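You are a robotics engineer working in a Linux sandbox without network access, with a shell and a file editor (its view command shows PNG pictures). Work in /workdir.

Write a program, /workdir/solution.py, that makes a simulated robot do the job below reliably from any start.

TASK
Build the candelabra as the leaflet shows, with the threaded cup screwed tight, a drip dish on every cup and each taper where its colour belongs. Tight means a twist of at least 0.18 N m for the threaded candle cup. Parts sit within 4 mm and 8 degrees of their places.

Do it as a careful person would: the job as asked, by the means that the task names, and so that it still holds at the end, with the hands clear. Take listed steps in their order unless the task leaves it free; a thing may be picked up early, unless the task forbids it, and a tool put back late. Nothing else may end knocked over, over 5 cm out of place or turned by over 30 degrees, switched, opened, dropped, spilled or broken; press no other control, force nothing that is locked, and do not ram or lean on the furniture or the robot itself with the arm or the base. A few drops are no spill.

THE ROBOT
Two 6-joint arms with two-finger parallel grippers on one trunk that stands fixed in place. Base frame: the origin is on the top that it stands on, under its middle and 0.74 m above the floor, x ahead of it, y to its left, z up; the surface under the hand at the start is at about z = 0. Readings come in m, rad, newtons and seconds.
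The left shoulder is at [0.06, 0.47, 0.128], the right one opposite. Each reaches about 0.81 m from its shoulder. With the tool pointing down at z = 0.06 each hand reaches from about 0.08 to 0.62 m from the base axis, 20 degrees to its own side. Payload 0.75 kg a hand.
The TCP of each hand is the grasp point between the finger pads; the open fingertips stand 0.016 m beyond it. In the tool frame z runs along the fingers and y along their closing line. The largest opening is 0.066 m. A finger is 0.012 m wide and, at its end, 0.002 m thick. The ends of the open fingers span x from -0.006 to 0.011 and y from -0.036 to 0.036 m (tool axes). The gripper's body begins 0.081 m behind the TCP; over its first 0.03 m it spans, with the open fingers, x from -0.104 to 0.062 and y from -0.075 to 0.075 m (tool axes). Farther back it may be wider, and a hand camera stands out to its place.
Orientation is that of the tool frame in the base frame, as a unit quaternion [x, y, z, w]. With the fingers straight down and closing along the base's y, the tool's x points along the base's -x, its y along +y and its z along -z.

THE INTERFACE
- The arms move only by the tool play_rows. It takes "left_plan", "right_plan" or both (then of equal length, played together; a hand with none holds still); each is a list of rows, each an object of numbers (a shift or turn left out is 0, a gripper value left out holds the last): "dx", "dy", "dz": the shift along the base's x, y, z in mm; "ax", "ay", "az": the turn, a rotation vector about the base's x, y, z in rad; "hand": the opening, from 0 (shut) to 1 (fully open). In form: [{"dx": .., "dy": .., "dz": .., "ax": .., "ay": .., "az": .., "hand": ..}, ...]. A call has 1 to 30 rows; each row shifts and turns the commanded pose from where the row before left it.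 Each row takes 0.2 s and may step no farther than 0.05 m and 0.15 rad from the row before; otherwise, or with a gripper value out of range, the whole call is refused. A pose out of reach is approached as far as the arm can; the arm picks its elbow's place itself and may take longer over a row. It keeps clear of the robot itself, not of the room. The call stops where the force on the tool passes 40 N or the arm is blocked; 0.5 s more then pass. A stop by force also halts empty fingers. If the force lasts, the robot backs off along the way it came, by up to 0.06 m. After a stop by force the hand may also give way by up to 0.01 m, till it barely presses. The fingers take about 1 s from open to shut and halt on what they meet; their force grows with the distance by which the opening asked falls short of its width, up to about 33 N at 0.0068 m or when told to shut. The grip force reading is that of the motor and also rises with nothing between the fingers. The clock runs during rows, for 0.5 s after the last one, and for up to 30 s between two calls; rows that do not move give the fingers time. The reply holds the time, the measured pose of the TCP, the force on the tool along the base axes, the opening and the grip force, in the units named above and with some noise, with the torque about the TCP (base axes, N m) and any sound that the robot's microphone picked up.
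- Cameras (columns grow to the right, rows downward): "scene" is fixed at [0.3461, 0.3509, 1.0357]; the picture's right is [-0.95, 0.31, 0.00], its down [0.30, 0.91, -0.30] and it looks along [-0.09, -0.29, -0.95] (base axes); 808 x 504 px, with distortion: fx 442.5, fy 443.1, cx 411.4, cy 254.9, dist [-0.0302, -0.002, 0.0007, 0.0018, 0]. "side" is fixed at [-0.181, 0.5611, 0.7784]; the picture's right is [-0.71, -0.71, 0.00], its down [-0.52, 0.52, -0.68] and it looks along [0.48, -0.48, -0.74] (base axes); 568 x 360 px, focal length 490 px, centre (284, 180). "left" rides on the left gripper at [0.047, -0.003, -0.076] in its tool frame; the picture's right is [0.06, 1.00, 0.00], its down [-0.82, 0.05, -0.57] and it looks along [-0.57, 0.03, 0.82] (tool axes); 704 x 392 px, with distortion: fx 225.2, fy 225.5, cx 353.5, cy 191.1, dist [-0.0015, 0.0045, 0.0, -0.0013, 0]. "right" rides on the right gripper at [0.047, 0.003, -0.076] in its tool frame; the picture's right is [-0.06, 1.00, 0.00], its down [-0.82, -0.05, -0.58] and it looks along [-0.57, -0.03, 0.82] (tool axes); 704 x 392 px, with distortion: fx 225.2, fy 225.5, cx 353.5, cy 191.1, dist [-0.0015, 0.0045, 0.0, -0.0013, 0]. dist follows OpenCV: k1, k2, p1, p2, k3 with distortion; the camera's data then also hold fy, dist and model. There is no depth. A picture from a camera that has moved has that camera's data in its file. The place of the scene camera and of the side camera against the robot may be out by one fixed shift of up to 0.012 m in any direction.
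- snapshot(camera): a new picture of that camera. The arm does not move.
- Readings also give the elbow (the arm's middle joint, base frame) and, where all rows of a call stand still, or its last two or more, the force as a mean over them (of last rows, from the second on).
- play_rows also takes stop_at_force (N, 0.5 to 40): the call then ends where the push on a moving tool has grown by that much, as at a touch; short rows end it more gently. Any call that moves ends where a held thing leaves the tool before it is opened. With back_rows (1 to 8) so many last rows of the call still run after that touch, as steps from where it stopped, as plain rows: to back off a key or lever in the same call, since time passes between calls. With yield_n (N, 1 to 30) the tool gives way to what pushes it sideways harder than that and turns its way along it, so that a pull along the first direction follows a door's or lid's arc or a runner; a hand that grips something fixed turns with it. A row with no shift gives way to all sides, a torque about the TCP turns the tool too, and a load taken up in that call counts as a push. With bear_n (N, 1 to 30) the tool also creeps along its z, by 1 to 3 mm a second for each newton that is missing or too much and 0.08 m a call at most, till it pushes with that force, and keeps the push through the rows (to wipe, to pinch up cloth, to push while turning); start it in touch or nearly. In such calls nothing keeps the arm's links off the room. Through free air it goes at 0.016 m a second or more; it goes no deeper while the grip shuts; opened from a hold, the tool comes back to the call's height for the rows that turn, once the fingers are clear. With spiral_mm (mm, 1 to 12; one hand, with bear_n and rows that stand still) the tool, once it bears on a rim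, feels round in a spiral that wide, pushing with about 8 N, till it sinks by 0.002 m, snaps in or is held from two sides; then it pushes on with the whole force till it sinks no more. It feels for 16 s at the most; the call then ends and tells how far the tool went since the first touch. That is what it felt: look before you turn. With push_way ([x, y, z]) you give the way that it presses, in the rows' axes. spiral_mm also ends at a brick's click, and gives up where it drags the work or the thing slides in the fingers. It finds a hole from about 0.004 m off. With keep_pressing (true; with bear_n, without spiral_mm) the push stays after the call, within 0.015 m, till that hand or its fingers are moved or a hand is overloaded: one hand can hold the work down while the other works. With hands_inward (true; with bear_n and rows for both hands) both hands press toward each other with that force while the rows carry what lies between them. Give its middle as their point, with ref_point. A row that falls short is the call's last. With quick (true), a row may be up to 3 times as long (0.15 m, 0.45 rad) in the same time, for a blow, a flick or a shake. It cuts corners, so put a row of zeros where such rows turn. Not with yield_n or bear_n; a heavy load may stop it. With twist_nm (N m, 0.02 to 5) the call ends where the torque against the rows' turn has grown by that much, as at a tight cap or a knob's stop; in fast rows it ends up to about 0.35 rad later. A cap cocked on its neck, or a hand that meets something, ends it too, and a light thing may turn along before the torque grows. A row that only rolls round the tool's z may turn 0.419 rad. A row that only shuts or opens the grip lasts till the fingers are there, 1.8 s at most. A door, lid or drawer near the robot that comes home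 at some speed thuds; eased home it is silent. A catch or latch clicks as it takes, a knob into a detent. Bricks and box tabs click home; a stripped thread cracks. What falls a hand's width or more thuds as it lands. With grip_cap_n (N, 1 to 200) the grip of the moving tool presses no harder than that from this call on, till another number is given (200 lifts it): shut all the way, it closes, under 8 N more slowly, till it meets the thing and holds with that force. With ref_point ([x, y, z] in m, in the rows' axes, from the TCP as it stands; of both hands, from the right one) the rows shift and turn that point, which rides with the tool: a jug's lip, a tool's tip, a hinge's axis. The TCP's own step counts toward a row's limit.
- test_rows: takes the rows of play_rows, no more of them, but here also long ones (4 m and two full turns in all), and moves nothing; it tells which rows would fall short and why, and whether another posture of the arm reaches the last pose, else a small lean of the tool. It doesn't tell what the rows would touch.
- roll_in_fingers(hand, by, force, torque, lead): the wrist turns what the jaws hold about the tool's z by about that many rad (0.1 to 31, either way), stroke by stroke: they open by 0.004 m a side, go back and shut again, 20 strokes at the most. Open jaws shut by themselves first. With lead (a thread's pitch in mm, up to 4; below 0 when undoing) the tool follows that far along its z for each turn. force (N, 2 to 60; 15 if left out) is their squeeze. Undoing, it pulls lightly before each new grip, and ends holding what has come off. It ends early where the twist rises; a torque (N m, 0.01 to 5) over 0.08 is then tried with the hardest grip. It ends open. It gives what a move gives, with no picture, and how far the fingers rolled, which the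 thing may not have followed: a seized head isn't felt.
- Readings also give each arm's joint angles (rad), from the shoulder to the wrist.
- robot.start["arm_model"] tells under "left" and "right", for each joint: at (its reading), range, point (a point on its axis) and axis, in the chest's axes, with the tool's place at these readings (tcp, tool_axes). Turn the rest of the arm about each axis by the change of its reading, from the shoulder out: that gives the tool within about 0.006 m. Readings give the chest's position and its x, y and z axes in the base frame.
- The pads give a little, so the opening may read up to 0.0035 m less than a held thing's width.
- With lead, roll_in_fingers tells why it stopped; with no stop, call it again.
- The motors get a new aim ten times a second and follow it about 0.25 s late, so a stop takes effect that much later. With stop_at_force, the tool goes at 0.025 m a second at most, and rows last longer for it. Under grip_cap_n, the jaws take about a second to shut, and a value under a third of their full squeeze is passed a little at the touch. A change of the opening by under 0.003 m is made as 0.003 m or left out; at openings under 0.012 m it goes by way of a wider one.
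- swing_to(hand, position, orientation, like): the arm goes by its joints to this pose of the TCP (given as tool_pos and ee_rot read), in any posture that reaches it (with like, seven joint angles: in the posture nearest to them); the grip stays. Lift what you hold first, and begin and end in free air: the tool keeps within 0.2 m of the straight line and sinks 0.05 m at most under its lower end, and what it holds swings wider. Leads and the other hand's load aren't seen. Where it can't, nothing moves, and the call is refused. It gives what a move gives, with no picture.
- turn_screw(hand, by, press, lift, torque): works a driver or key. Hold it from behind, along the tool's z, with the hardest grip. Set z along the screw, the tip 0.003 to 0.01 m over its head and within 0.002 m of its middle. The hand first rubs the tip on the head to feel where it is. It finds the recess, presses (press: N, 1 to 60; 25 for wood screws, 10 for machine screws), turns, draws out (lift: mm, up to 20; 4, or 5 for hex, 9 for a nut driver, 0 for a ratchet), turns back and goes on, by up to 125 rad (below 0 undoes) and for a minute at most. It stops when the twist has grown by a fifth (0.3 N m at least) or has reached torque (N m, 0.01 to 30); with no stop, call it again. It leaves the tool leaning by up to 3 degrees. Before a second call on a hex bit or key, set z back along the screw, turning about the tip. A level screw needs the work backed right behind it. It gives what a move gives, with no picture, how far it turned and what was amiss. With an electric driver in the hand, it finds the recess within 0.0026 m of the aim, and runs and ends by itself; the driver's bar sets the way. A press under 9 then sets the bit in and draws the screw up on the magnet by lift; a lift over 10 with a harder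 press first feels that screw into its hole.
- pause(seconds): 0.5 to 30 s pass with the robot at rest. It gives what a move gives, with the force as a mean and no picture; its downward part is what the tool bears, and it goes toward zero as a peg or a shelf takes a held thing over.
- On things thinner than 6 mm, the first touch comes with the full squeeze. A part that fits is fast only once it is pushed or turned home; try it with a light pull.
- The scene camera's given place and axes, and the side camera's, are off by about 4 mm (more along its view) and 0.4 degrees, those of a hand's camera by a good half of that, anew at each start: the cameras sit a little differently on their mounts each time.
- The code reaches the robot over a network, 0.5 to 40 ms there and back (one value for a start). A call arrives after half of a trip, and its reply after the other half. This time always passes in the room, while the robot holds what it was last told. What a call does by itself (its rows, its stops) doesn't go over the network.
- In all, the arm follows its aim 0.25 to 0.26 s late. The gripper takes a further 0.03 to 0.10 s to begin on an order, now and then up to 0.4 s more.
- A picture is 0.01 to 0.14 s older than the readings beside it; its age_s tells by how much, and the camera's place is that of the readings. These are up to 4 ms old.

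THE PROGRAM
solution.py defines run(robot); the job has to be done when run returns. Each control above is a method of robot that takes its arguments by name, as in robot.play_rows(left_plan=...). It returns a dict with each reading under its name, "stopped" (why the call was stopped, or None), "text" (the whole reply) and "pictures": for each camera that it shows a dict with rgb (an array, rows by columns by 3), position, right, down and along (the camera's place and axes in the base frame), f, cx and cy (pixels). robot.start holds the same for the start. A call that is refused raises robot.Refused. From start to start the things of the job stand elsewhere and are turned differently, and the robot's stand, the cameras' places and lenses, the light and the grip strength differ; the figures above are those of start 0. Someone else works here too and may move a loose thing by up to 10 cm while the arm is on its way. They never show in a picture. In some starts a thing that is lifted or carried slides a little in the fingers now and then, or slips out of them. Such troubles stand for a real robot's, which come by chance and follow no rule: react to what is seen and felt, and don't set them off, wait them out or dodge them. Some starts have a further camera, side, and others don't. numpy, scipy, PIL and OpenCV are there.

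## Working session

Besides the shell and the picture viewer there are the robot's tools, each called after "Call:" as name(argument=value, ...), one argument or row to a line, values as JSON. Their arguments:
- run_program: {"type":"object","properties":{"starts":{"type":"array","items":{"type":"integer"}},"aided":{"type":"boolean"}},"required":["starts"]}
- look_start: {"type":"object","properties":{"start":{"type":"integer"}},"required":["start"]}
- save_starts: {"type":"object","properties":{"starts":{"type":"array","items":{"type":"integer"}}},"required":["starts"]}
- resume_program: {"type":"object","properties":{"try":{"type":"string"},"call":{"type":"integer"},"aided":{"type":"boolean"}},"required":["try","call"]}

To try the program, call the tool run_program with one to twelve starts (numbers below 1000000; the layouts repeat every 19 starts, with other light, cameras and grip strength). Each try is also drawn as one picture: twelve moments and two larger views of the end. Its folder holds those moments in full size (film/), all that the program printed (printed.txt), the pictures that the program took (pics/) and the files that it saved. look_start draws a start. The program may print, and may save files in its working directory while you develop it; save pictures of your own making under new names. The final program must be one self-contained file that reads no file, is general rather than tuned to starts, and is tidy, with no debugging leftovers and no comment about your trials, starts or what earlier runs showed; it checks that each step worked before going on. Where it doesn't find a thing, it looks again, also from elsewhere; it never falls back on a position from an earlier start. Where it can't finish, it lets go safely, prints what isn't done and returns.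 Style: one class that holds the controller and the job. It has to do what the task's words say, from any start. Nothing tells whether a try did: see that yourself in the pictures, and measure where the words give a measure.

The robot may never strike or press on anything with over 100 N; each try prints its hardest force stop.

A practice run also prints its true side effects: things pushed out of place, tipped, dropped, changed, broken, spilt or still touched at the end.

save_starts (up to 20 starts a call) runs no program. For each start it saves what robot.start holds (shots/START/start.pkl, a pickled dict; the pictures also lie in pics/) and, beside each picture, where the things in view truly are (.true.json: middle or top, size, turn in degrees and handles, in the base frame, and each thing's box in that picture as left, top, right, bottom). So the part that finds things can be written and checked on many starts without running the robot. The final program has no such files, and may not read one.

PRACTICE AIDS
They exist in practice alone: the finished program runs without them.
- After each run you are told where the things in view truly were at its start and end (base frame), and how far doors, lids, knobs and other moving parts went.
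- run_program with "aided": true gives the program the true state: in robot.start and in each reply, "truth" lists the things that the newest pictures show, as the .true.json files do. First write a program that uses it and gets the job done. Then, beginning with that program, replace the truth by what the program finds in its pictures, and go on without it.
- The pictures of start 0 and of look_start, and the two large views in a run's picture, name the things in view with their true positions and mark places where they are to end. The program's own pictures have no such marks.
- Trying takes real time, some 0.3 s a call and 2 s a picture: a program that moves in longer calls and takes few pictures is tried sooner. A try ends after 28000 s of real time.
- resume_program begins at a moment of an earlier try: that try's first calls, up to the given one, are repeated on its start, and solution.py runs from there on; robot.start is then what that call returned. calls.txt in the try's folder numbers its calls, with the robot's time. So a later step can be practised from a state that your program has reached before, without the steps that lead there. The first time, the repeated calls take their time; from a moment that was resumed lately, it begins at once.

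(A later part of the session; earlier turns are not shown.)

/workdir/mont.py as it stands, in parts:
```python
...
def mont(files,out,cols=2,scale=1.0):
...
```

View /workdir/runs/038_start102/film.png

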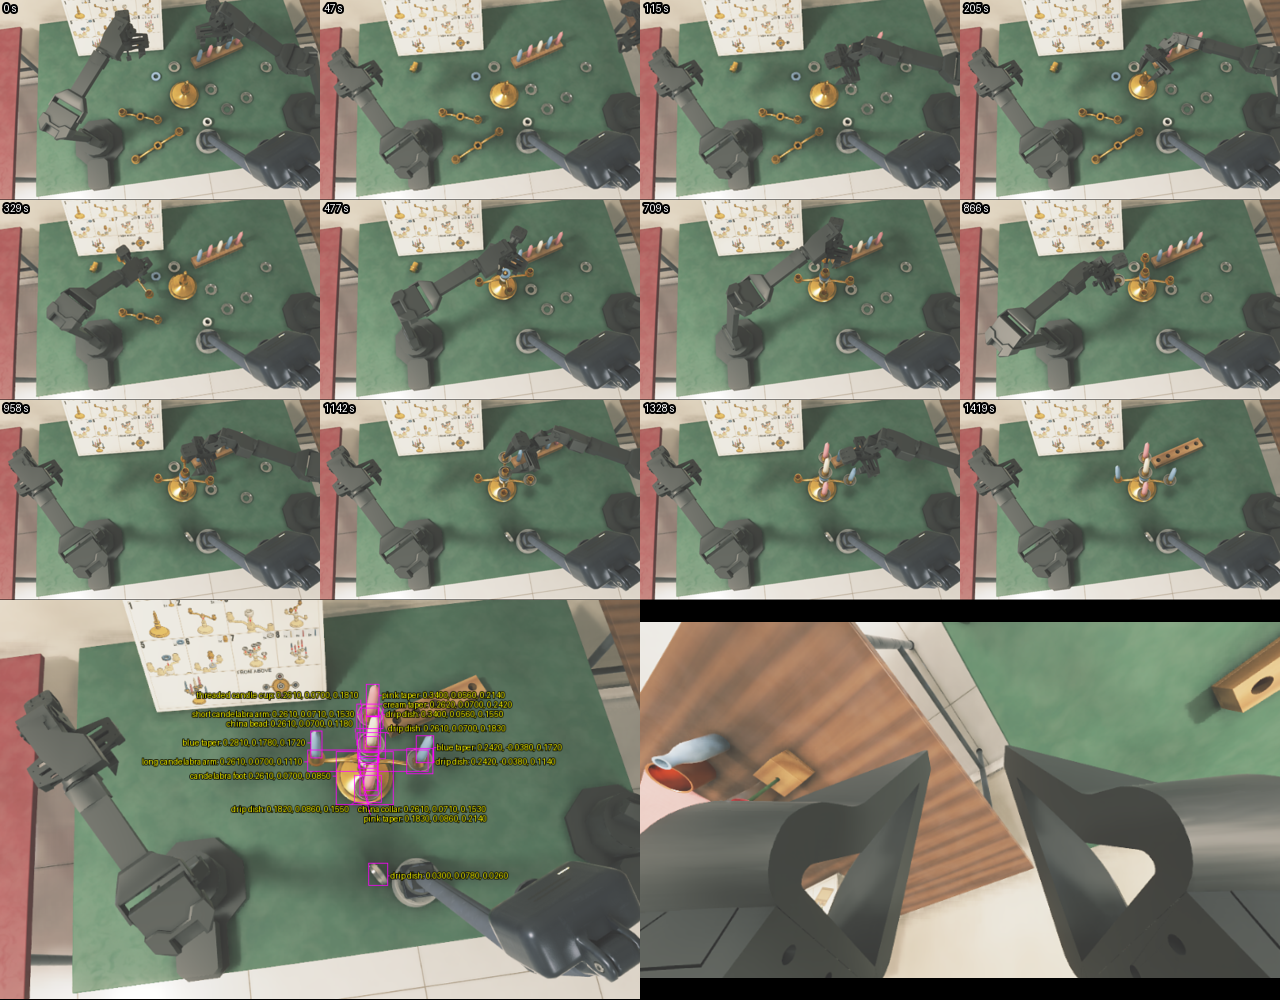

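```bash
cd /workdir; cat src/p5.py
```

```text
    # Moving.  A move that goes wrong raises RuntimeError, from which the job recovers.

    def play(self, hand, poses, opening=None, touching=False, **options):
        """Commands the tool through poses; tells whether nothing stopped it, as only a `touching` move may be."""
        twists = []
        for before, after in zip([hand.command, *poses], poses):
            twist = difference(after, before)
            count = int(max(np.linalg.norm(twist[:3]) / 0.048, np.linalg.norm(twist[3:]) / 0.14)) + 1
            twists += [twist / count] * count
        rows = [dict(zip(("dx", "dy", "dz", "ax", "ay", "az"), map(float, twist * ROW_UNITS))) for twist in twists]
        if opening is not None:
            rows[0]["hand"] = min(opening * MM / FULL_OPENING, 1.0)
        for first in range(0, len(rows), 30):
            if not self.accept(hand, self.robot.play_rows(**{hand.name + "_plan": rows[first:first + 30]}, **options)):
                if touching:
                    return False
                raise RuntimeError(f"the {hand.name} arm was stopped on its way")
        hand.command = poses[-1]
        return True

    def accept(self, hand, reply):
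        """Takes in the reply to a hand's move; tells whether the move went as commanded."""
        for each in self.hands:
            self.read(each, reply)
        hand.stop = reply["stopped"] or "out of reach" * ("out of reach" in reply["text"])
        if hand.stop:
            self.note("accept", hand.stop)
            hand.command, hand.headings, hand.bias = hand.reading, np.zeros(6), np.zeros(6)
        part = self.part_in(hand)
        if part and hand.grasp and (not self.holds(hand) or "left the tool" in hand.stop):
            self.lose(part, fallen=True)
            hand.grasp = None
            raise RuntimeError(f"the {part.kind} slipped out of the fingers")
        return not hand.stop

    def part_in(self, hand):
        return next((thing for thing in self.things if thing.parent is hand), None)

    @staticmethod
    def holds(hand):
        return -5 < hand.gap / MM - hand.grasp.width < 4

    @staticmethod
    def aim_for(hand, angles):
        """Where the soft joints have to be sent to come to these readings."""
        load = np.r_[0, gravity_load(*arm_chain(hand.shoulder, angles)), 0]
        return angles + hand.bias - JOINT_SAG * load + hand.headings * (JOINT_FRICTION + LOAD_FRICTION * np.abs(load))

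    def follow(self, hand, postures, **options):
        """Moves through joint readings, and learns by how much the joints fall short of them."""
        aims, farthest = [], hand.angles
        for after in postures:
            turned = (np.abs(after - farthest) > LEAST_REVERSAL) & (np.sign(after - farthest) != hand.headings)
            hand.headings, hand.bias = np.where(turned, np.sign(after - farthest), hand.headings), hand.bias * ~turned
            farthest = np.where(hand.headings * (after - farthest) > 0, after, farthest)
            aims += [self.aim_for(hand, angles) for angles in ([after] if aims else [hand.angles, after])]
        poses = [arm_chain(hand.shoulder, aim)[0] for aim in aims]
        if self.play(hand, poses, **options) and not options.get("touching"):
            hand.bias = np.clip(hand.bias + farthest - hand.angles, -0.04, 0.04)

    def fix_command(self, hand):
        """Names the pose that the arm is to hold, since the one that rows count from changes with a stop or a push."""
        tool = arm_chain(hand.shoulder, self.aim_for(hand, hand.angles))[0]
        try:
            reply = self.robot.swing_to(hand=hand.name, position=tool[:3, 3].tolist(), like=hand.joints.tolist(),
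                                        orientation=Rotation.from_matrix(tool[:3, :3]).as_quat().tolist())
        except self.robot.Refused:
            return
        hand.command = tool
        self.accept(hand, reply)

    def angles_for(self, hand, tool):
        """The joint readings at which the tool truly has this pose."""
        errors = self.state[hand.index]
        angles = arm_angles(hand.shoulder + errors[BASE], tool @ shift(*-errors[TOOL]))
        angles = angles - self.joint_errors(hand, angles) @ errors[:BASE.start]
        backlash = np.clip(hand.backlash + (angles - hand.angles) / 0.005, -1, 1)
        return angles + errors[BACKLASH] * (backlash - hand.backlash)

    def glide(self, hand, tool, step=12 * MM, **options):
        """Moves the tool along a straight line."""
        start = self.pose_of(hand)
        twist = difference(tool, start)
        count = int(max(np.linalg.norm(twist[:3]) / step, np.linalg.norm(twist[3:]) / 0.06)) + 1
        postures = [self.angles_for(hand, nudged(start, twist * (row + 1) / count)) for row in range(count)]
        self.follow(hand, postures, **options)

    def reach(self, hand, tool, tolerance):
        """Comes down to a pose and makes up for what the soft joints fall short, but doesn't push on what stops it."""
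        bias, miss = hand.bias, np.inf
        for _ in range(4):
            self.glide(hand, tool)
            tool = shift(0, 0, min((self.pose_of(hand) - tool)[2, 3], 0)) @ tool  # going back up would overshoot
            before, miss = miss, np.linalg.norm((self.pose_of(hand) - tool)[:3, 3])
            if miss < tolerance or miss > max(0.8 * before, 2.5 * MM):
                break
        if miss > tolerance + 2 * MM:
            hand.bias = bias
            self.follow(hand, [hand.angles], touching=True)
        if miss > 6 * MM:
            raise RuntimeError(f"something is in the {hand.name} hand's way")

    def trim(self, hand, offset):
        """Shifts the tool a little, coming in from the same side each time so that the joints stick alike."""
        goal = shift(*offset) @ hand.command
        sideways = np.cross([0, 0, 1], goal[:3, 3] - hand.shoulder)
        back = 3 * MM * sideways / np.linalg.norm(sideways) + [0, 0, 8 * MM]
        self.play(hand, [shift(*share * back) @ goal for share in (1, 1, 0.4, 0, 0)])

    def sink(self, hand, depth, sideways=(0, 0)):
        """Lowers the tool slowly without turning its aim."""
        shares = np.linspace(0, 1, int(depth / (2.6 * MM)) + 2)[1:]
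        poses = [shift(*share * np.r_[sideways, -depth]) @ hand.command for share in shares]
        return self.play(hand, poses, touching=True)

    def lower(self, hand, goal, firmly_below=0.0):
        """Lowers the held part to a pose, or till it meets something; gives the height that is left.

        Only within `firmly_below` of the goal, where the part slides in a guide, is it pushed on past a first check.
        """
        def miss():
            return difference(goal, self.pose_of(self.part_in(hand)))[:3]

        checks, steered = 0, np.zeros(2)
        while checks <= 2 * (4 * MM < -miss()[2] < firmly_below) and -miss()[2] > 1.2 * MM:
            before = miss()
            depth = np.clip(-before[2], 3 * MM, 5 * MM)
            sideways = np.clip(steered + 0.5 * before[:2], -3 * MM, 3 * MM) - steered
            steered += sideways
            moved_on = self.sink(hand, depth, sideways)
            self.note("down", np.r_[miss(), 0, 0, 0])
            checks += 3 * (not moved_on) + ((miss() - before)[2] < 0.3 * depth)
        return -miss()[2]

    def roll(self, hand, angle, pace=0.13, lead=0.0, **options):
        """Rolls the tool about its own axis; tells whether nothing stopped it."""
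        angles = np.linspace(0, angle, int(abs(angle) / pace) + 2)[1:]
        return self.play(hand, [hand.command @ shift(0, 0, lead * each) @ turn(0, 0, each) for each in angles],
                         touching=True, **options)

    def rise(self, hand, height):
        """Lifts the tool straight up, as far as the arm's reach allows."""
        while height > 5 * MM and self.angles_for(hand, shift(0, 0, height) @ self.pose_of(hand))[2] < 0.35:
            height -= 5 * MM
        self.glide(hand, shift(0, 0, height) @ self.pose_of(hand))

    def set_opening(self, hand, opening, force=GRIP_FORCE):
        self.play(hand, [hand.command], opening, touching=True, grip_cap_n=force)

    def travel(self, hand, tool, opening=None):
        """Takes the tool to a pose by a way that keeps clear of everything known."""
        hand.bias = np.zeros(6)
        self.fix_command(hand)
        postures = self.free_way(hand, self.angles_for(hand, tool), opening)
        if postures is None:
            raise RuntimeError(f"the {hand.name} arm has no free way")
        hand.free_height = 0.0
        self.follow(hand, postures, opening=opening)
        hand.free_height = tool[2, 3]

    # Planning.

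    def layout(self):
        """The kind and pose of everything that isn't in a hand, by id."""
        return {id(thing): (thing.kind, self.pose_of(thing)) for thing in self.known() + self.fixtures
                if self.lineage(thing)[-1].kind != "hand"}

    @staticmethod
    def obstacles(layout, without=None, extra=np.zeros((0, 3))):
        clouds = [moved(pose, shape_of(kind).cloud) for key, (kind, pose) in layout.items() if key != id(without)]
        return cKDTree(np.vstack([extra, *clouds]), balanced_tree=False)

    def other(self, hand):
        return self.hands[hand is self.hands[0]]

    def arm_shell(self, hand):
        """Points on the outside of an arm as it stands."""
        tool, points, _ = self.true_chain(hand)
        spheres = np.vstack([placed(tool, hand_spheres(66)), link_spheres(points)])
        return np.vstack([spheres[:, :3] + spheres[:, 3:] * way for way in (*np.eye(3), *-np.eye(3))])

    def room_gauge(self, hand, opening):
        """A function that tells how far the arm, with what it holds, keeps from all else in a posture."""
        obstacles = self.obstacles(self.layout(), extra=self.arm_shell(self.other(hand)))
        spheres = hand_spheres(max(int(hand.gap / MM), opening or 0))
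        for thing in self.known():
            if self.lineage(thing)[-1] is hand:
                cloud = moved(inverse(self.pose_of(hand)) @ self.pose_of(thing), shape_of(thing.kind).cloud[::4])
                spheres = np.vstack([spheres, np.c_[cloud, np.zeros(len(cloud))]])
        errors = hand.joint_errors @ self.state[hand.index][:BASE.start]
        floor = self.top * (self.foot.local is None)

        def room(angles):
            tool, points, _ = arm_chain(hand.shoulder, angles + errors)
            gripper = placed(tool, spheres)
            most = min(headroom(gripper) - floor, body_room(angles), AMPLE_ROOM)
            return clearance(obstacles, np.vstack([gripper, link_spheres(points)]), most)

        return room

    def free_way(self, hand, goal, opening):
        """Postures, one to a row, that lead to the goal without touching anything; None if none are found."""
        def stretch(before, after):
            """Postures from one towards another as far as the way is free, closer together where there is less room."""
            postures, share, gap = [], 0, room(before)
            while share < 1:
                share += np.clip(gap / AMPLE_ROOM, 0.2, 1) / max(rows_between(before, after), 0.1)
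                angles = before + share * (after - before) if share < 1 else after
                gap = room(angles)
                near_ends = [end_gap + (widening * rows_between(angles, end) - 3) * MM for end_gap, end in ends]
                if gap < min(wanted * MM, *near_ends):
                    break
                postures.append(angles)
            return postures

        room, random = self.room_gauge(hand, opening), np.random.default_rng(len(self.setbacks))
        ends = [(room(end), end) for end in (hand.angles, goal)]
        # The room that is wanted (mm) is less near the ends, from where it widens by so many mm a row.
        for wanted, widening, tries in ((32, 7, 300), (22, 4, 400), (14, 2, 600), (8, 1, 1000)):
            way = connect(hand.angles, goal, stretch, islice(postures_near(hand, hand.angles, goal, random), tries))
            if way:
                return straighten(way, stretch)[1:]
        return None

    def postures_for(self, hand, tools):
        """About the joint readings for poses of the tool, good enough to judge them by."""
        return arm_angles(hand.shoulder, tools) - self.state[hand.index][:6]

    def site(self, kind, pose, grasps, lift, obstacles):
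        """The ways to take or leave a part at a pose: for each hand and grasp, a bound on the cost and the best way."""
        tools = pose @ spins_of(kind)[None] @ np.array([grasp.pose for grasp in grasps])[:, None]
        slant = np.where(tools[..., 2, 2] < -0.45, 4 * tools[..., 2, 1] ** 2, np.inf)
        slant += sum(3 * np.exp(-np.linalg.norm((tools - tool) * [2, 2, 2, 25], axis=(2, 3))) for tool in self.setbacks)
        costs = np.array([slant + sum(strain(hand, self.postures_for(hand, shift(0, 0, z) @ tools)) for z in (0, lift))
                          for hand in self.hands])

        @lru_cache(maxsize=None)
        def best(side, index):
            hand, spheres, result = self.hands[side], hand_spheres(grasps[index].opening), NO_WAY
            for spin in np.argsort(costs[side, index]):
                cost, tool = costs[side, index, spin], tools[index, spin]
                if cost >= result.cost:
                    break
                swept = np.vstack([placed(shift(0, 0, z) @ tool, spheres) for z in (0, 0.012, lift / 2, lift)])
                if headroom(swept) < 0.2 * MM or headroom(swept[swept[:, 3] > 0]) < 2 * MM:
                    continue
                links = link_spheres(arm_chain(hand.shoulder, arm_angles(hand.shoulder, tool))[1])
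                own = clearance(surface_of(kind), placed(inverse(pose), swept), 10 * MM)
                slim = np.c_[swept[:, :3], np.maximum(swept[:, 3] - self.daring, 0)]
                room = clearance(obstacles, np.vstack([slim, links]), 20 * MM) if own > 2.5 * MM else 0
                if room > 3 * MM:
                    sight = moved(tool, np.outer(np.linspace(0.35, 0.8, 6), CAMERA_PLACE))
                    cost += 4 * (obstacles.query(sight, distance_upper_bound=0.01)[0].min() < 7 * MM)
                    cost += [20, 20, 1.5] @ np.exp(-np.array([own / 1.5, room / 3, headroom(swept) / 1.5]) / MM)
                    result = Record(cost=cost, tool=tool, room=room) if cost < result.cost else result
            return result

        return Record(pose=pose, grasps=grasps, bounds=costs.min(axis=2), best=best)

    def transfer(self, part, source, target, seating=False):
        """The best way to take a part from one site to another with one hand, if there is any."""
        dislikes = np.array([grasp.dislike + (grasp.blindness if seating else 0) for grasp in source.grasps])
        bounds, best = dislikes + source.bounds / 2 + target.bounds, Record(cost=np.inf)
        for side, index in zip(*np.unravel_index(np.argsort(bounds, axis=None), bounds.shape)):
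            if bounds[side, index] >= best.cost:
                break
            take = source.best(side, index)
            give = NO_WAY if take is NO_WAY else target.best(side, index)
            cost = dislikes[index] + take.cost / 2 + give.cost
            if cost < best.cost:
                best = Record(cost=cost, risky=cost > RISKY_COST or take.room < RISKY_ROOM, hand=self.hands[side],
                              part=part, take=take.tool, grasp=source.grasps[index], seating=seating,
                              source=source.pose, target=give.tool @ inverse(take.tool) @ source.pose)
        return best if best.cost < np.inf else None

    def stands(self, kind, tilt, obstacles):
        """Free poses on the table for a part tilted by so many degrees: some that both hands reach, some for each."""
        spots = np.array([shift(x, y, 0) for x in np.arange(0.08, 0.56, 0.02) for y in np.arange(-0.46, 0.47, 0.02)])
        yaws = range(0, 360, 45) if tilt else range(0, 180, 30) if kind in BRANCHES else (0,)
        rests = np.array([turn(0, 0, yaw * DEGREE) @ grounded(kind, turn(tilt * DEGREE, 0, 0)) for yaw in yaws])
        cloud, flat = shape_of(kind).cloud, cKDTree(obstacles.data[obstacles.data[:, 2] < 0.3, :2])
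        outlines = np.array([moved(rest, cloud[::len(cloud) // 30])[:, :2] for rest in rests])
        room = flat.query(spots[:, None, None, :2, 3] + outlines, distance_upper_bound=0.08)[0].min(axis=2)
        tools = spots[:, None] @ np.array([spin @ shift(0, 0, 0.05) @ pointing(lean * DEGREE)
                                           for spin in spins_of("cup")[::4] for lean in (10, 35)])
        left, right = (strain(hand, self.postures_for(hand, tools)).min(axis=1) for hand in self.hands)
        crowding = 40 * np.maximum(0.08 - room, 0).mean(axis=1) + 2 * np.abs(spots[:, 1, 3])
        crowding[room.max(axis=1) < 0.03] = np.inf
        poses = []
        for cost in ([left + right] * 3 + [3 * left, 3 * right]) * (1 if tilt else 2) + [3 * left, 3 * right]:
            best = np.argmin(cost + crowding)
            if cost[best] + crowding[best] < np.inf:
                poses += list(spots[best] @ rests[room[best] >= 0.03])
                crowding[np.linalg.norm((spots - spots[best])[:, :2, 3], axis=1) < 0.06] = np.inf
        return poses

    def relay(self, part, layout, spots):
        """A part's pose and, if obstacles are given for `spots`, free ones for it, with the transfers between them."""
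        @lru_cache(maxsize=None)
        def site(place, purpose):
            return self.site(part.kind, poses[place], grasps_of(part.kind, purpose), HOVER, obstacles)

        @lru_cache(maxsize=None)
        def leg(start, end):
            purposes = ("carry", "turn") if upright[start] and upright[end] else ("turn",)
            legs = (self.transfer(part, site(start, each), site(end, each)) for each in purposes)
            return next(filter(None, legs), None)

        poses, obstacles = [layout[id(part)][1]], self.obstacles(layout, without=part)
        if spots is not None:
            poses += self.stands(part.kind, 0, spots)
            poses += self.stands(part.kind, max(RESTS[part.kind][:2]), spots) if poses[0][2, 2] < 0.9 else []
        upright = [pose[2, 2] > 0.9 for pose in poses]
        return Record(site=site, leg=leg, upright=upright, places=range(1, len(poses)), obstacles=obstacles)

    def route(self, part, seat, lift, layout, stops):
        """Transfers that bring a part to its seat, with so many stops on the table; None if there are none."""
        @lru_cache(maxsize=None)
        def last(start):
            purpose = "screw" if part.kind == "cup" else "carry" if relay.upright[start] else "turn"
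            if relay.upright[start] or part.kind == "taper":
                return self.transfer(part, relay.site(start, purpose), goal(purpose), seating=True)
            return None

        @lru_cache(maxsize=None)
        def goal(purpose):
            return self.site(part.kind, seat, grasps_of(part.kind, purpose), lift, relay.obstacles)

        relay = self.relay(part, layout, self.obstacles(layout, without=part) if stops else None)
        leg, places = relay.leg, relay.places
        routes = [[[last(0)]],
                  ([leg(0, stop), last(stop)] for stop in places if last(stop)),
                  ([leg(0, first), leg(first, stop), last(stop)] for first in places if leg(0, first)
                   for stop in islice(filter(last, places), 3))][stops]
        return min(islice(filter(all, routes), 8), key=self.cost_of, default=None)

    @staticmethod
    def cost_of(route):
        if not route:
            return np.inf
        return sum(leg.cost + (4 if leg.part.kind == "taper" and not leg.seating else 2) for leg in route)
```

Call:
run_program(
  starts=[102,108],
  aided=true,
)

```text
start 102: the program ran to its end; ended at 1394 s after 783 calls; force stops 0; side effects: none; picture: runs/039_start102/film.png
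truly, at the start (base frame, m): candelabra foot middle [0.229, 0.065, 0.085], turned 91.0 degrees; long candelabra arm middle [0.013, 0.217, 0.023], turned -65.0 degrees; china bead middle [0.086, -0.015, 0.012], turned 13.0 degrees; short candelabra arm middle [0.15, 0.278, 0.023], turned -109.0 degrees; china collar middle [0.337, 0.184, 0.005], turned -133.0 degrees; drip dish middle [0.133, -0.116, 0.006], turned -58.0 degrees; blue taper middle [0.383, -0.025, 0.068], turned 18.0 degrees; drip dish middle [0.174, -0.215, 0.006], turned 128.0 degrees; blue taper middle [0.43, -0.174, 0.068], turned 18.0 degrees; drip dish middle [0.236, -0.062, 0.006], turned 152.0 degrees; pink taper middle [0.446, -0.223, 0.068], turned 18.0 degrees; drip dish middle [0.313, -0.345, 0.006], turned -179.0 degrees; pink taper middle [0.399, -0.075, 0.068], turned 18.0 degrees; drip dish middle [0.374, 0.091, 0.006], turned -139.0 degrees; cream taper middle [0.414, -0.124, 0.068], turned 18.0 degrees; threaded candle cup middle [0.419, 0.47, 0.019], turned 153.0 degrees
truly, at the end (base frame, m): candelabra foot middle [0.268, 0.066, 0.085], turned 91.0 degrees; long candelabra arm middle [0.268, 0.066, 0.111], turned 2.0 degrees; china bead middle [0.268, 0.066, 0.118], turned 4.0 degrees; short candelabra arm middle [0.268, 0.066, 0.153], turned -90.0 degrees; china collar middle [0.269, 0.066, 0.153], turned -122.0 degrees; drip dish middle [0.158, 0.062, 0.114], turned -26.0 degrees; blue taper middle [0.378, 0.07, 0.172], turned 0.0 degrees; drip dish middle [0.268, 0.146, 0.155], turned 158.0 degrees; blue taper middle [0.158, 0.062, 0.172], turned 140.0 degrees; drip dish middle [0.269, -0.015, 0.155], turned 154.0 degrees; pink taper middle [0.268, -0.015, 0.214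], turned 70.0 degrees; drip dish middle [0.378, 0.07, 0.114], turned 148.0 degrees; pink taper middle [0.268, 0.146, 0.214], turned 38.0 degrees; drip dish middle [0.268, 0.066, 0.183], turned -138.0 degrees; cream taper middle [0.269, 0.066, 0.242], turned 87.0 degrees; threaded candle cup middle [0.268, 0.066, 0.181], turned -19.0 degrees
Trouble: the dish slipped out of the fingers.
The candelabra is built.

start 108: the program ran to its end; ended at 1464 s after 852 calls; force stops 0; side effects: none; picture: runs/039_start108/film.png
truly, at the start (base frame, m): candelabra foot middle [0.322, 0.117, 0.085], turned -80.0 degrees; long candelabra arm middle [0.248, 0.443, 0.023], turned 86.0 degrees; china bead middle [0.435, 0.112, 0.012], turned -2.0 degrees; short candelabra arm middle [0.315, 0.335, 0.023], turned -90.0 degrees; china collar middle [0.18, 0.27, 0.005], turned -71.0 degrees; drip dish middle [0.159, 0.104, 0.006], turned -14.0 degrees; blue taper middle [0.346, -0.027, 0.068], turned 20.0 degrees; drip dish middle [0.172, -0.147, 0.006], turned -154.0 degrees; blue taper middle [0.399, -0.174, 0.068], turned 20.0 degrees; drip dish middle [0.542, -0.223, 0.006], turned -59.0 degrees; pink taper middle [0.417, -0.223, 0.068], turned 20.0 degrees; drip dish middle [0.544, -0.084, 0.006], turned 61.0 degrees; pink taper middle [0.364, -0.076, 0.068], turned 20.0 degrees; drip dish middle [0.176, -0.296, 0.006], turned -17.0 degrees; cream taper middle [0.381, -0.125, 0.068], turned 20.0 degrees; threaded candle cup middle [0.405, 0.411, 0.019], turned 157.0 degrees
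truly, at the end (base frame, m): candelabra foot middle [0.322, 0.116, 0.085], turned -82.0 degrees; long candelabra arm middle [0.322, 0.115, 0.111], turned -172.0 degrees; china bead middle [0.322, 0.115, 0.118], turned -34.0 degrees; short candelabra arm middle [0.322, 0.115, 0.153], turned -81.0 degrees; china collar middle [0.322, 0.115, 0.153], turned 18.0 degrees; drip dish middle [0.321, 0.116, 0.183], turned -38.0 degrees; blue taper middle [0.43, 0.131, 0.172], turned 139.0 degrees; drip dish middle [0.43, 0.13, 0.113], turned -145.0 degrees; blue taper middle [0.213, 0.098, 0.172], turned 29.0 degrees; drip dish middle [0.31, 0.194, 0.155], turned 93.0 degrees; pink taper middle [0.31, 0.195, 0.214], turned 140.0 degrees; drip dish middle [0.213, 0.098, 0.114], turned 116.0 degrees; pink taper middle [0.333, 0.036, 0.214], turned 21.0 degrees; drip dish middle [0.334, 0.036, 0.155], turned -99.0 degrees; cream taper middle [0.322, 0.116, 0.242], turned -21.0 degrees; threaded candle cup middle [0.322, 0.116, 0.181], turned -92.0 degrees
The candelabra is built.
```

```bash
cd /workdir; awk '{print}' runs/038_start102/calls.txt | cut -c1-170 | awk 'NR>=470 && NR<=640' | grep -n "" | sed -n 1,3p; grep -n "" runs/038_start102/calls.txt | head -3 | cut -c1-200; ls runs/038_start102/pics | sed -n '290,400p' | grep png | tr '\n' ' '
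```

```text
1:470 849.1 s play_rows
2:471 850.6 s play_rows
3:472 852.1 s play_rows
1:1 0.8 s swing_to
2:2 5.9 s play_rows
3:3 6.6 s swing_to
538_left.png 542_left.png 547_left.png 549_left.png 557_left.png 560_left.png 563_left.png 566_scene.png 569_left.png 575_right.png 576_scene.png 577_scene.png 580_right.png 582_right.png 586_right.png 589_right.png 591_right.png 595_right.png 597_right.png 605_right.png 608_right.png 609_scene.png 615_left.png 617_left.png 622_left.png 626_left.png 628_left.png 632_left.png 639_left.png 642_left.png 643_scene.png 650_right.png 652_right.png 656_right.png 659_right.png 661_right.png 664_right.png 672_right.png 675_right.png 676_scene.png 680_right.png 682_right.png 687_right.png 690_right.png 692_right.png 694_right.png 696_right.png 703_right.png 706_right.png 707_scene.png 711_right.png 713_right.png 717_right.png 720_right.png 722_right.png 728_right.png 
```

```bash
cd /workdir; sed -n '440,580p' runs/038_start102/calls.txt | awk '{printf "%s:%s:%s ", $1,$2,substr($4,1,4)} END{print ""}'; ls runs/038_start102/pics | grep png | awk -F_ '$1>=440 && $1<=580' | tr '\n' ' '; cat mont.py | head -30
```

```text
440:814.8:play 441:816.3:play 442:817.8:play 443:817.8:snap 444:820.0:play 445:820.0:snap 446:821.5:play 447:822.4:play 448:823.3:play 449:823.3:snap 450:825.5:play 451:825.5:snap 452:827.6:play 453:829.1:play 454:830.6:play 455:832.1:play 456:832.1:snap 457:833.6:play 458:834.5:play 459:834.5:snap 460:836.7:play 461:836.7:snap 462:838.8:play 463:840.3:play 464:841.8:play 465:843.4:play 466:844.9:play 467:844.9:snap 468:847.0:play 469:847.0:snap 470:849.1:play 471:850.6:play 472:852.1:play 473:852.1:snap 474:853.6:play 475:854.5:play 476:854.5:snap 477:856.5:play 478:856.5:snap 479:858.6:play 480:860.1:play 481:861.6:play 482:861.6:snap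 483:863.0:play 484:863.0:snap 485:865.1:play 486:866.2:play 487:866.2:snap 488:867.2:swin 489:871.9:play 490:871.9:snap 491:873.8:play 492:873.8:snap 493:875.9:play 494:877.4:play 495:878.9:play 496:878.9:snap 497:880.4:play 498:881.3:play 499:881.3:snap 500:883.4:play 501:883.4:snap 502:885.4:play 503:887.0:play 504:888.5:play 505:888.5:snap 506:890.8:play 507:892.3:play 508:893.8:play 509:895.4:play 510:895.4:snap 511:897.5:play 512:897.5:snap 513:898.9:play 514:899.9:play 515:900.8:play 516:901.7:play 517:902.6:play 518:903.5:play 519:904.5:play 520:904.5:snap 521:907.2:play 522:909.2:play 523:909.2:snap 524:912.6:play 525:912.6:snap 526:914.1:swin 527:920.5:play 528:920.5:snap 529:921.7:swin 530:928.7:play 531:928.7:snap 532:930.1:swin 533:936.9:play 534:937.7:swin 535:944.7:play 536:946.2:play 537:946.2:snap 538:946.5:snap 539:958.5:snap 540:960.3:swin 541:966.5:play 542:966.5:snap 543:968.5:play 544:968.5:snap 545:970.0:play 546:971.3:play 547:973.4:play 548:973.4:snap 549:974.5:swin 550:979.4:play 551:979.4:snap 552:981.2:play 553:981.2:snap 554:983.1:play 555:984.6:play 556:986.1:play 557:986.2:snap 558:988.0:play 559:988.0:snap 560:989.4:play 561:990.3:play 562:991.2:play 563:992.2:play 564:993.1:play 565:994.0:play 566:994.9:play 567:994.9:snap 568:997.1:play 569:999.0:play 570:999.0:snap 571:999.4:snap 572:1001.0:swin 573:1007.8:play 574:1008.7:play 575:1009.4:swin 576:1016.3:play 577:1016.3:snap 578:1018.2:play 579:1018.2:snap 580:1019.6:play 
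441_left.png 443_left.png 446_left.png 449_left.png 451_left.png 456_left.png 458_left.png 460_left.png 465_left.png 469_left.png 472_left.png 474_left.png 479_left.png 481_left.png 485_left.png 487_left.png 493_left.png 496_left.png 498_left.png 504_left.png 506_left.png 510_left.png 513_left.png 515_left.png 519_left.png 521_left.png 524_scene.png 527_left.png 529_left.png 533_left.png 536_left.png 538_left.png 542_left.png 547_left.png 549_left.png 557_left.png 560_left.png 563_left.png 566_scene.png 569_left.png 575_right.png 576_scene.png 577_scene.png 580_right.png import cv2,sys,numpy as np,os
def mont(files,out,cols=2,scale=1.0):
    ims=[]
    for f in files:
        im=cv2.imread(f) if isinstance(f,str) else f
        im=cv2.resize(im,None,fx=scale,fy=scale,interpolation=cv2.INTER_AREA if scale<1 else cv2.INTER_CUBIC)
        if isinstance(f,str): cv2.putText(im,os.path.basename(f),(5,15),0,0.5,(0,0,255),1)
        ims.append(im)
    H=max(i.shape[0] for i in ims);W=max(i.shape[1] for i in ims)
    rows=-(-len(ims)//cols)
    M=np.zeros((rows*H,cols*W,3),np.uint8)
    for k,im in enumerate(ims): M[k//cols*H:k//cols*H+im.shape[0],k%cols*W:k%cols*W+im.shape[1]]=im
    cv2.imwrite(out,M)
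if __name__=='__main__':
    mont(sys.argv[4:],sys.argv[1],int(sys.argv[2]),float(sys.argv[3]))
```

```bash
cd /workdir; cat > pm.py <<'E'
import sys,os,glob,cv2
from mont import mont
def table(run):
    snaps=[l.split() for l in open(f'runs/{run}/calls.txt') if 'snapshot' in l]
    pics=sorted(p for p in glob.glob(f'runs/{run}/pics/*.png') if not os.path.basename(p).startswith('000'))
    pics.sort(key=lambda p:int(os.path.basename(p).split('_')[0]))
    return snaps,pics
if __name__=='__main__':
    run=sys.argv[1];lo,hi=float(sys.argv[2]),float(sys.argv[3])
    snaps,pics=table(run);print(len(snaps),len(pics))
    ims=[]
    for s,p in zip(snaps,pics):
        if lo<=float(s[1])<=hi:
            im=cv2.imread(p);im=cv2.resize(im,(704,392));cv2.putText(im,f'{s[0]} {s[1]}s {os.path.basename(p)}',(5,25),0,0.8,(0,0,255),2);ims.append(im)
    st=int(sys.argv[6]) if len(sys.argv)>6 else 1
    print(len(ims));mont(ims[::st],'v/m.png',int(sys.argv[4]),float(sys.argv[5]))
E
python pm.py 038_start102 740 960 5 0.45 2
```

```text
247 247
53
```

View /workdir/v/m.png

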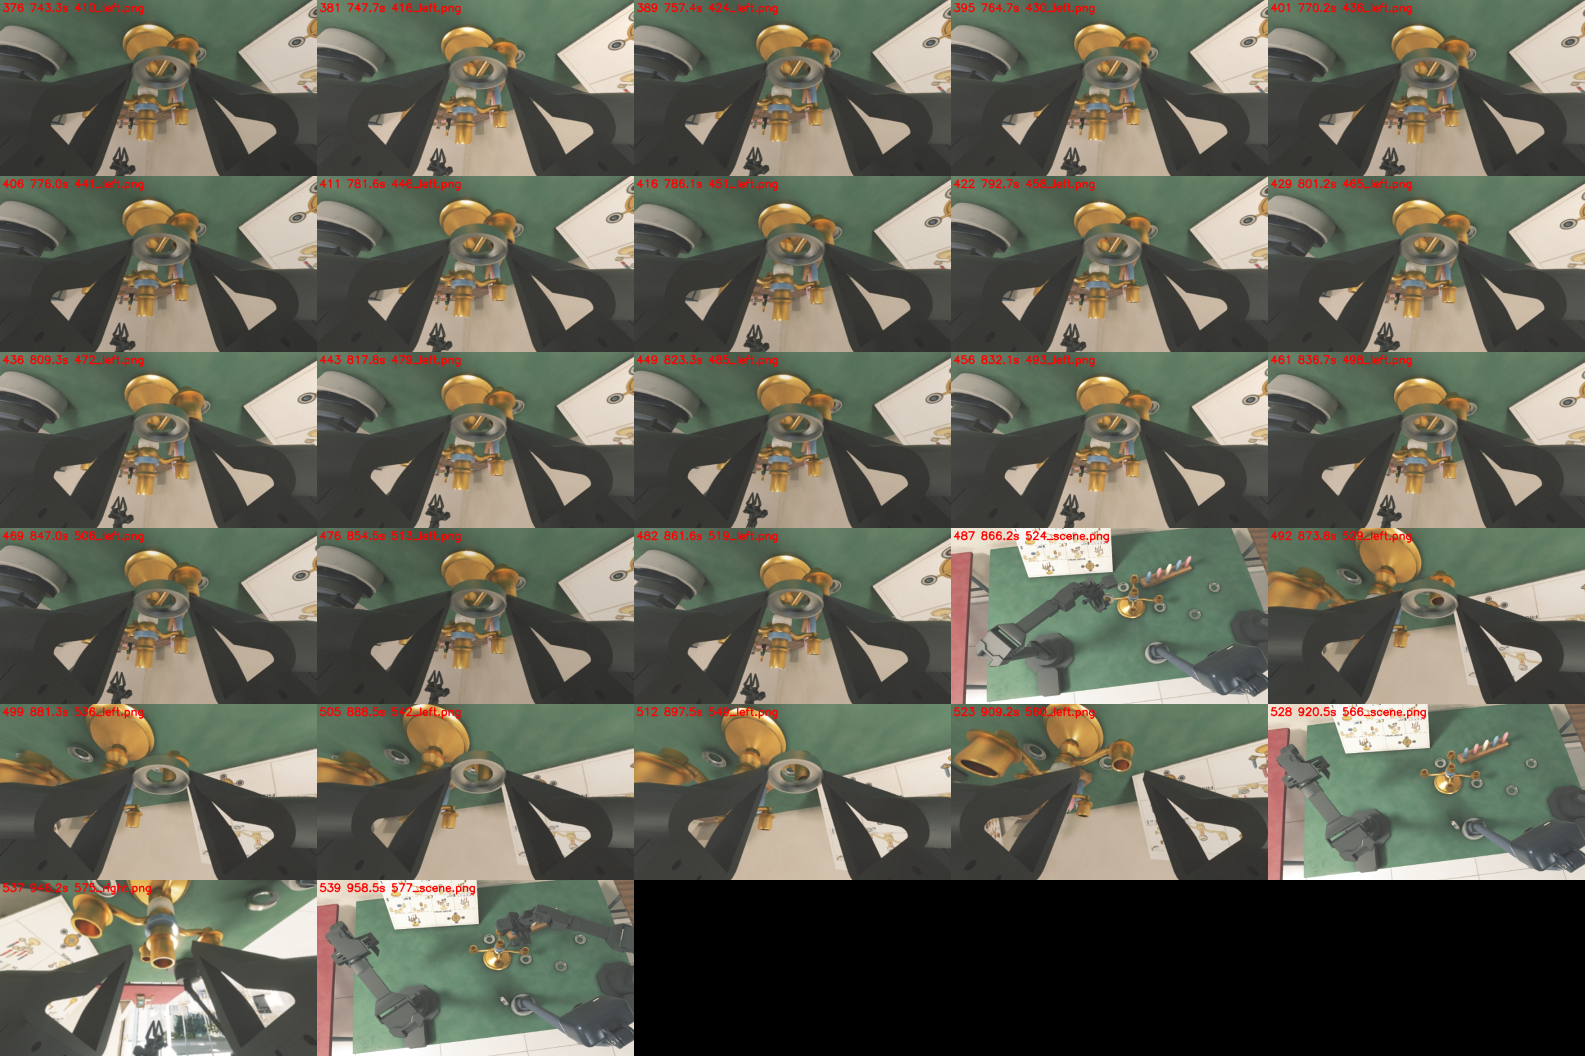

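```bash
cd /workdir; python pm.py 038_start102 590 745 5 0.45 1
```

```text
247 247
16
```

View /workdir/v/m.png

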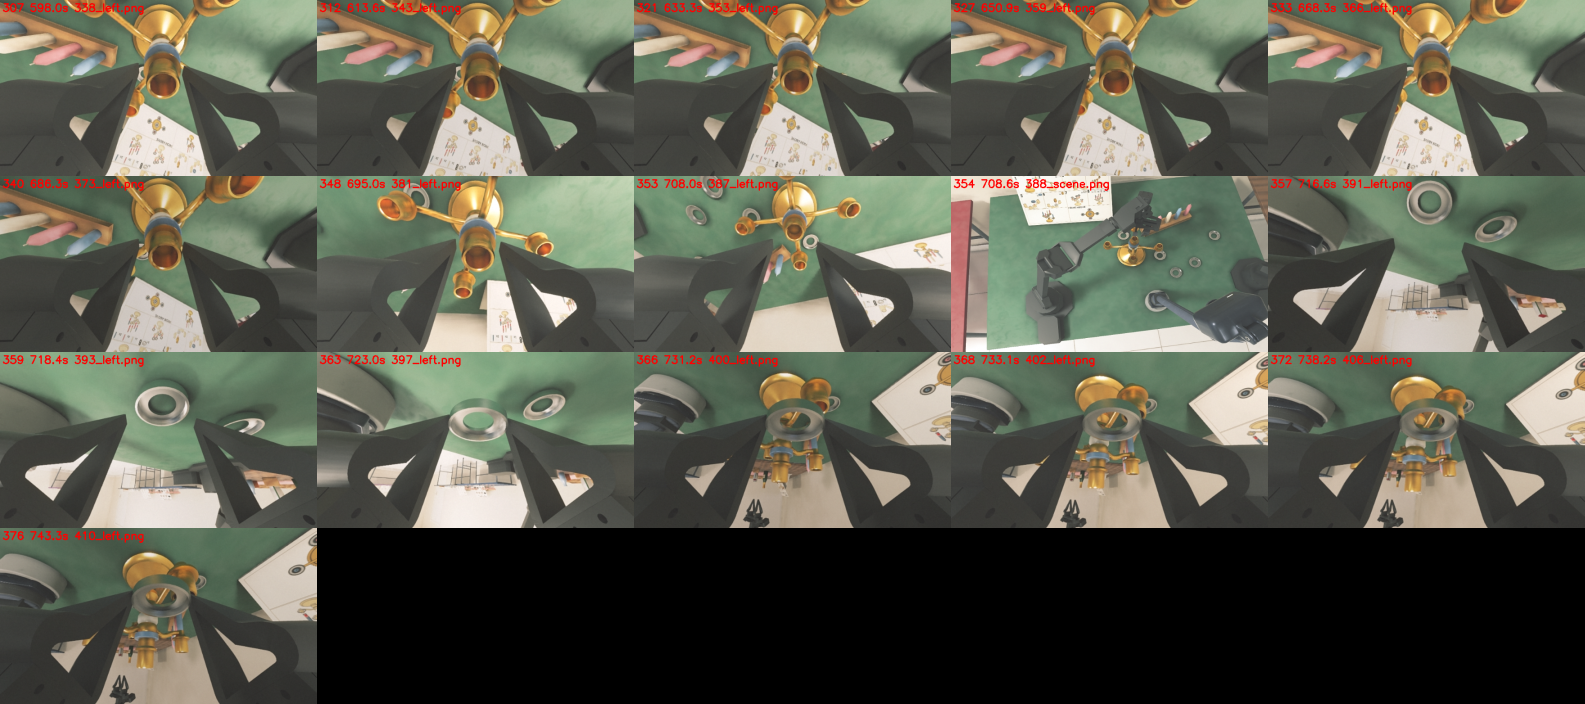

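```bash
cd /workdir; python - <<'E'
from pm import *
snaps,pics=table('038_start102');ims=[]
for s,p in zip(snaps,pics):
    if 'scene' in p and 400<float(s[1])<1010:
        im=cv2.imread(p)[120:330,360:570];im=cv2.resize(im,None,fx=2,fy=2,interpolation=cv2.INTER_CUBIC);cv2.putText(im,f'{s[0]} {s[1]}s',(5,25),0,0.8,(0,0,255),2);ims.append(im)
mont(ims,'v/m.png',4,0.9)
E
```

```text
(no output)
```

View /workdir/v/m.png

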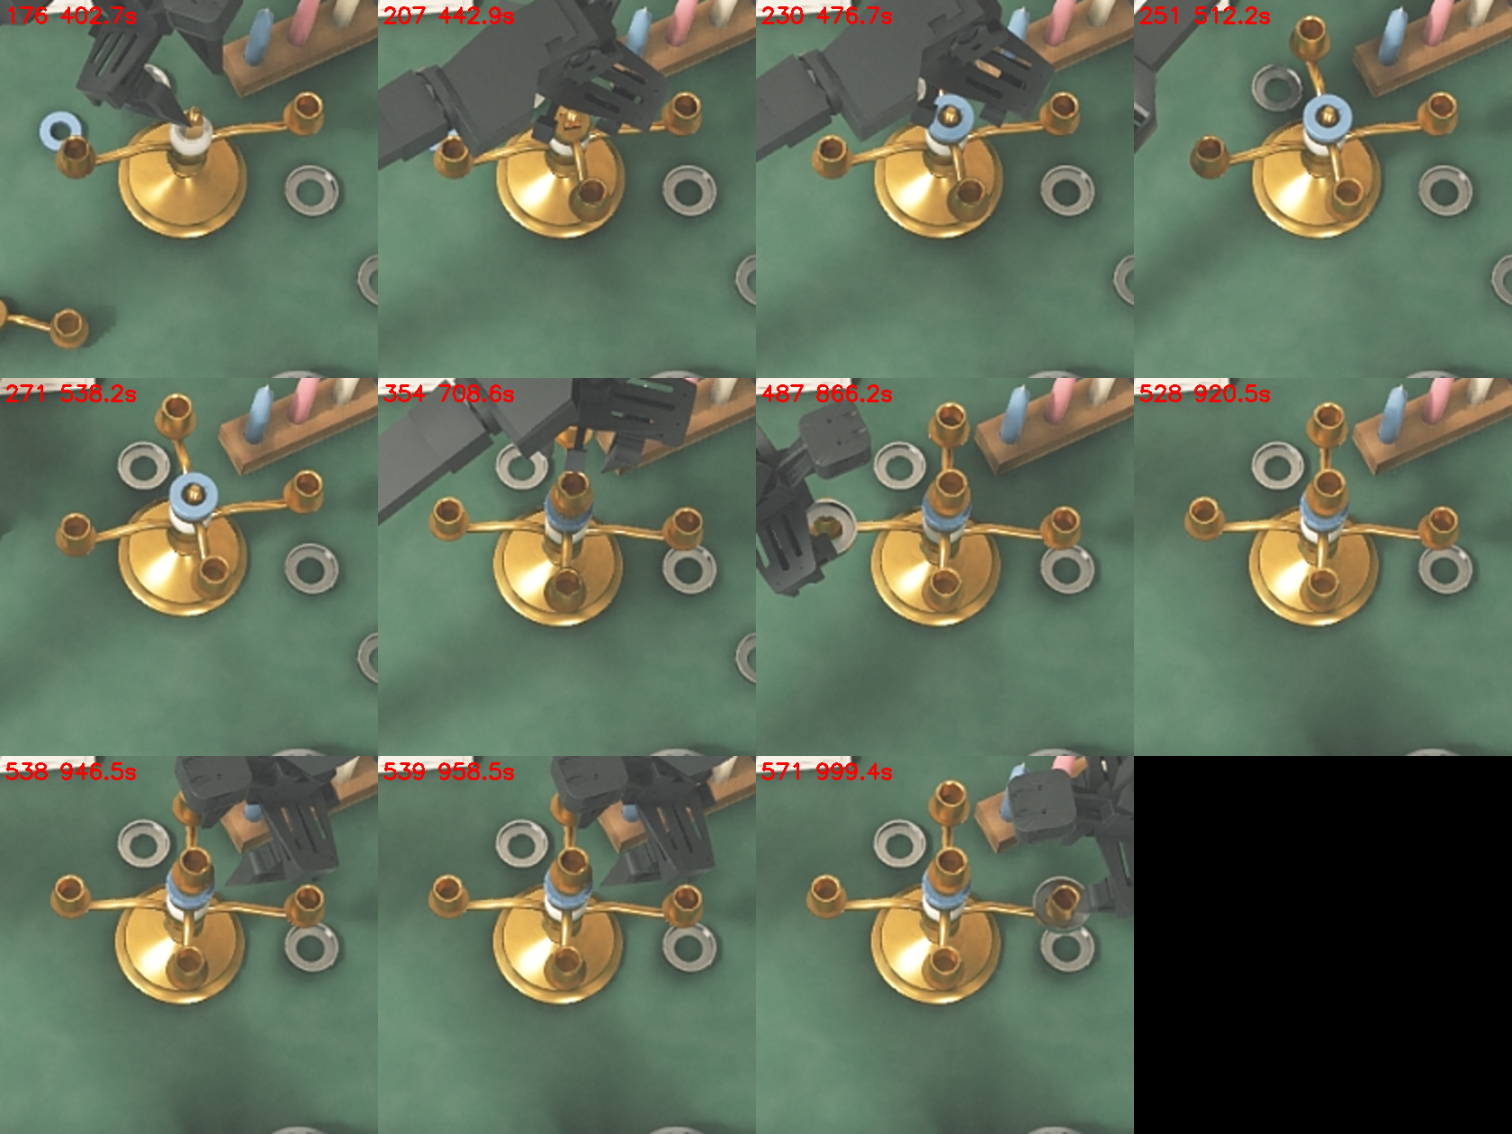

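```bash
cd /workdir; P=runs/038_start102/pics; python mont.py v/m.png 2 1.0 $P/338_left.png $P/373_left.png $P/381_left.png $P/387_left.png; sed -n '326,354p' runs/038_start102/calls.txt | tr '\n' ';'; grep -n "TORQUE\|THREAD_LEAD =" src/p1.py; grep -h "stroke" runs/039_start102/log.txt runs/039_start108/log.txt; cat a56.py
```

```text
326 650.9 s play_rows;327 650.9 s snapshot;328 652.4 s play_rows;329 653.5 s play_rows;330 660.0 s play_rows;331 661.8 s play_rows;332 668.3 s play_rows;333 668.3 s snapshot;334 669.9 s play_rows;335 670.8 s play_rows;336 671.9 s play_rows;337 678.4 s play_rows;338 679.7 s play_rows;339 686.3 s play_rows;340 686.3 s snapshot;341 687.8 s play_rows;342 688.8 s play_rows;343 689.9 s play_rows;344 692.4 s play_rows;345 693.4 s play_rows;346 694.1 s swing_to;347 695.0 s play_rows;348 695.0 s snapshot;349 696.7 s play_rows;350 705.2 s play_rows;351 706.1 s play_rows;352 708.0 s play_rows;353 708.0 s snapshot;354 708.6 s snapshot;84:SNUG_TORQUE, TIGHT_TORQUE = 0.16, 0.27  # N m; tight is well over the 0.18 asked for, to cover the reading's error
85:THREAD_LEAD = 0.2 * MM  # for each rad
320 650s stroke 0 False False 1.99 5.50 26.60
326 667s stroke 1 False False 5.78 3.80 26.40
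331 683s stroke 2 False False 9.57 3.21 26.20
341 704s stroke 3 False False 13.35 2.53 26.40
346 720s stroke 4 False False 17.14 2.19 26.40
351 737s stroke 5 False False 20.94 1.39 26.40
356 753s stroke 6 False False 24.73 0.75 26.40
362 767s stroke 7 True False 25.62 0.17 26.40
368 777s stroke 8 True True 25.97 -0.67 26.40
298 540s stroke 0 False False 2.01 5.50 26.20
305 557s stroke 1 False False 5.80 4.04 26.20
310 573s stroke 2 False False 9.59 3.30 26.20
315 588s stroke 3 False False 13.38 2.74 26.20
325 608s stroke 4 False False 17.16 1.93 26.40
330 624s stroke 5 False False 20.96 1.37 26.20
335 639s stroke 6 False False 24.75 0.63 26.40
342 653s stroke 7 True False 25.67 0.20 26.20
348 665s stroke 8 True True 26.08 -0.88 26.20
from dv import *
import sys
for a in sys.argv[1:]:
    run,lo,hi=a.split(':');calls=pickle.load(open(rundir(run)+'/calls.pkl','rb'))
    for n,name,kw,r in calls:
        if int(lo)<=n<=int(hi) and name=='play_rows' and ('twist_nm' in kw):
            h='left' if 'left_plan' in kw else 'right'
            R=Rotation.from_quat(r[h+'_ee_rot']).as_matrix()
            print(run[4:],n,len(kw[h+'_plan']),'roll',r[h+'_joint angles'][6],'tz %.2f'%(R[:,2]@r[h+'_ft_torque']),r[h+'_ft_torque'],r[h+'_wrist_force'],r[h+'_finger_gap'],r[h+'_gripper_force'],str(r['stopped'])[:45],r.get('heard'))
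```

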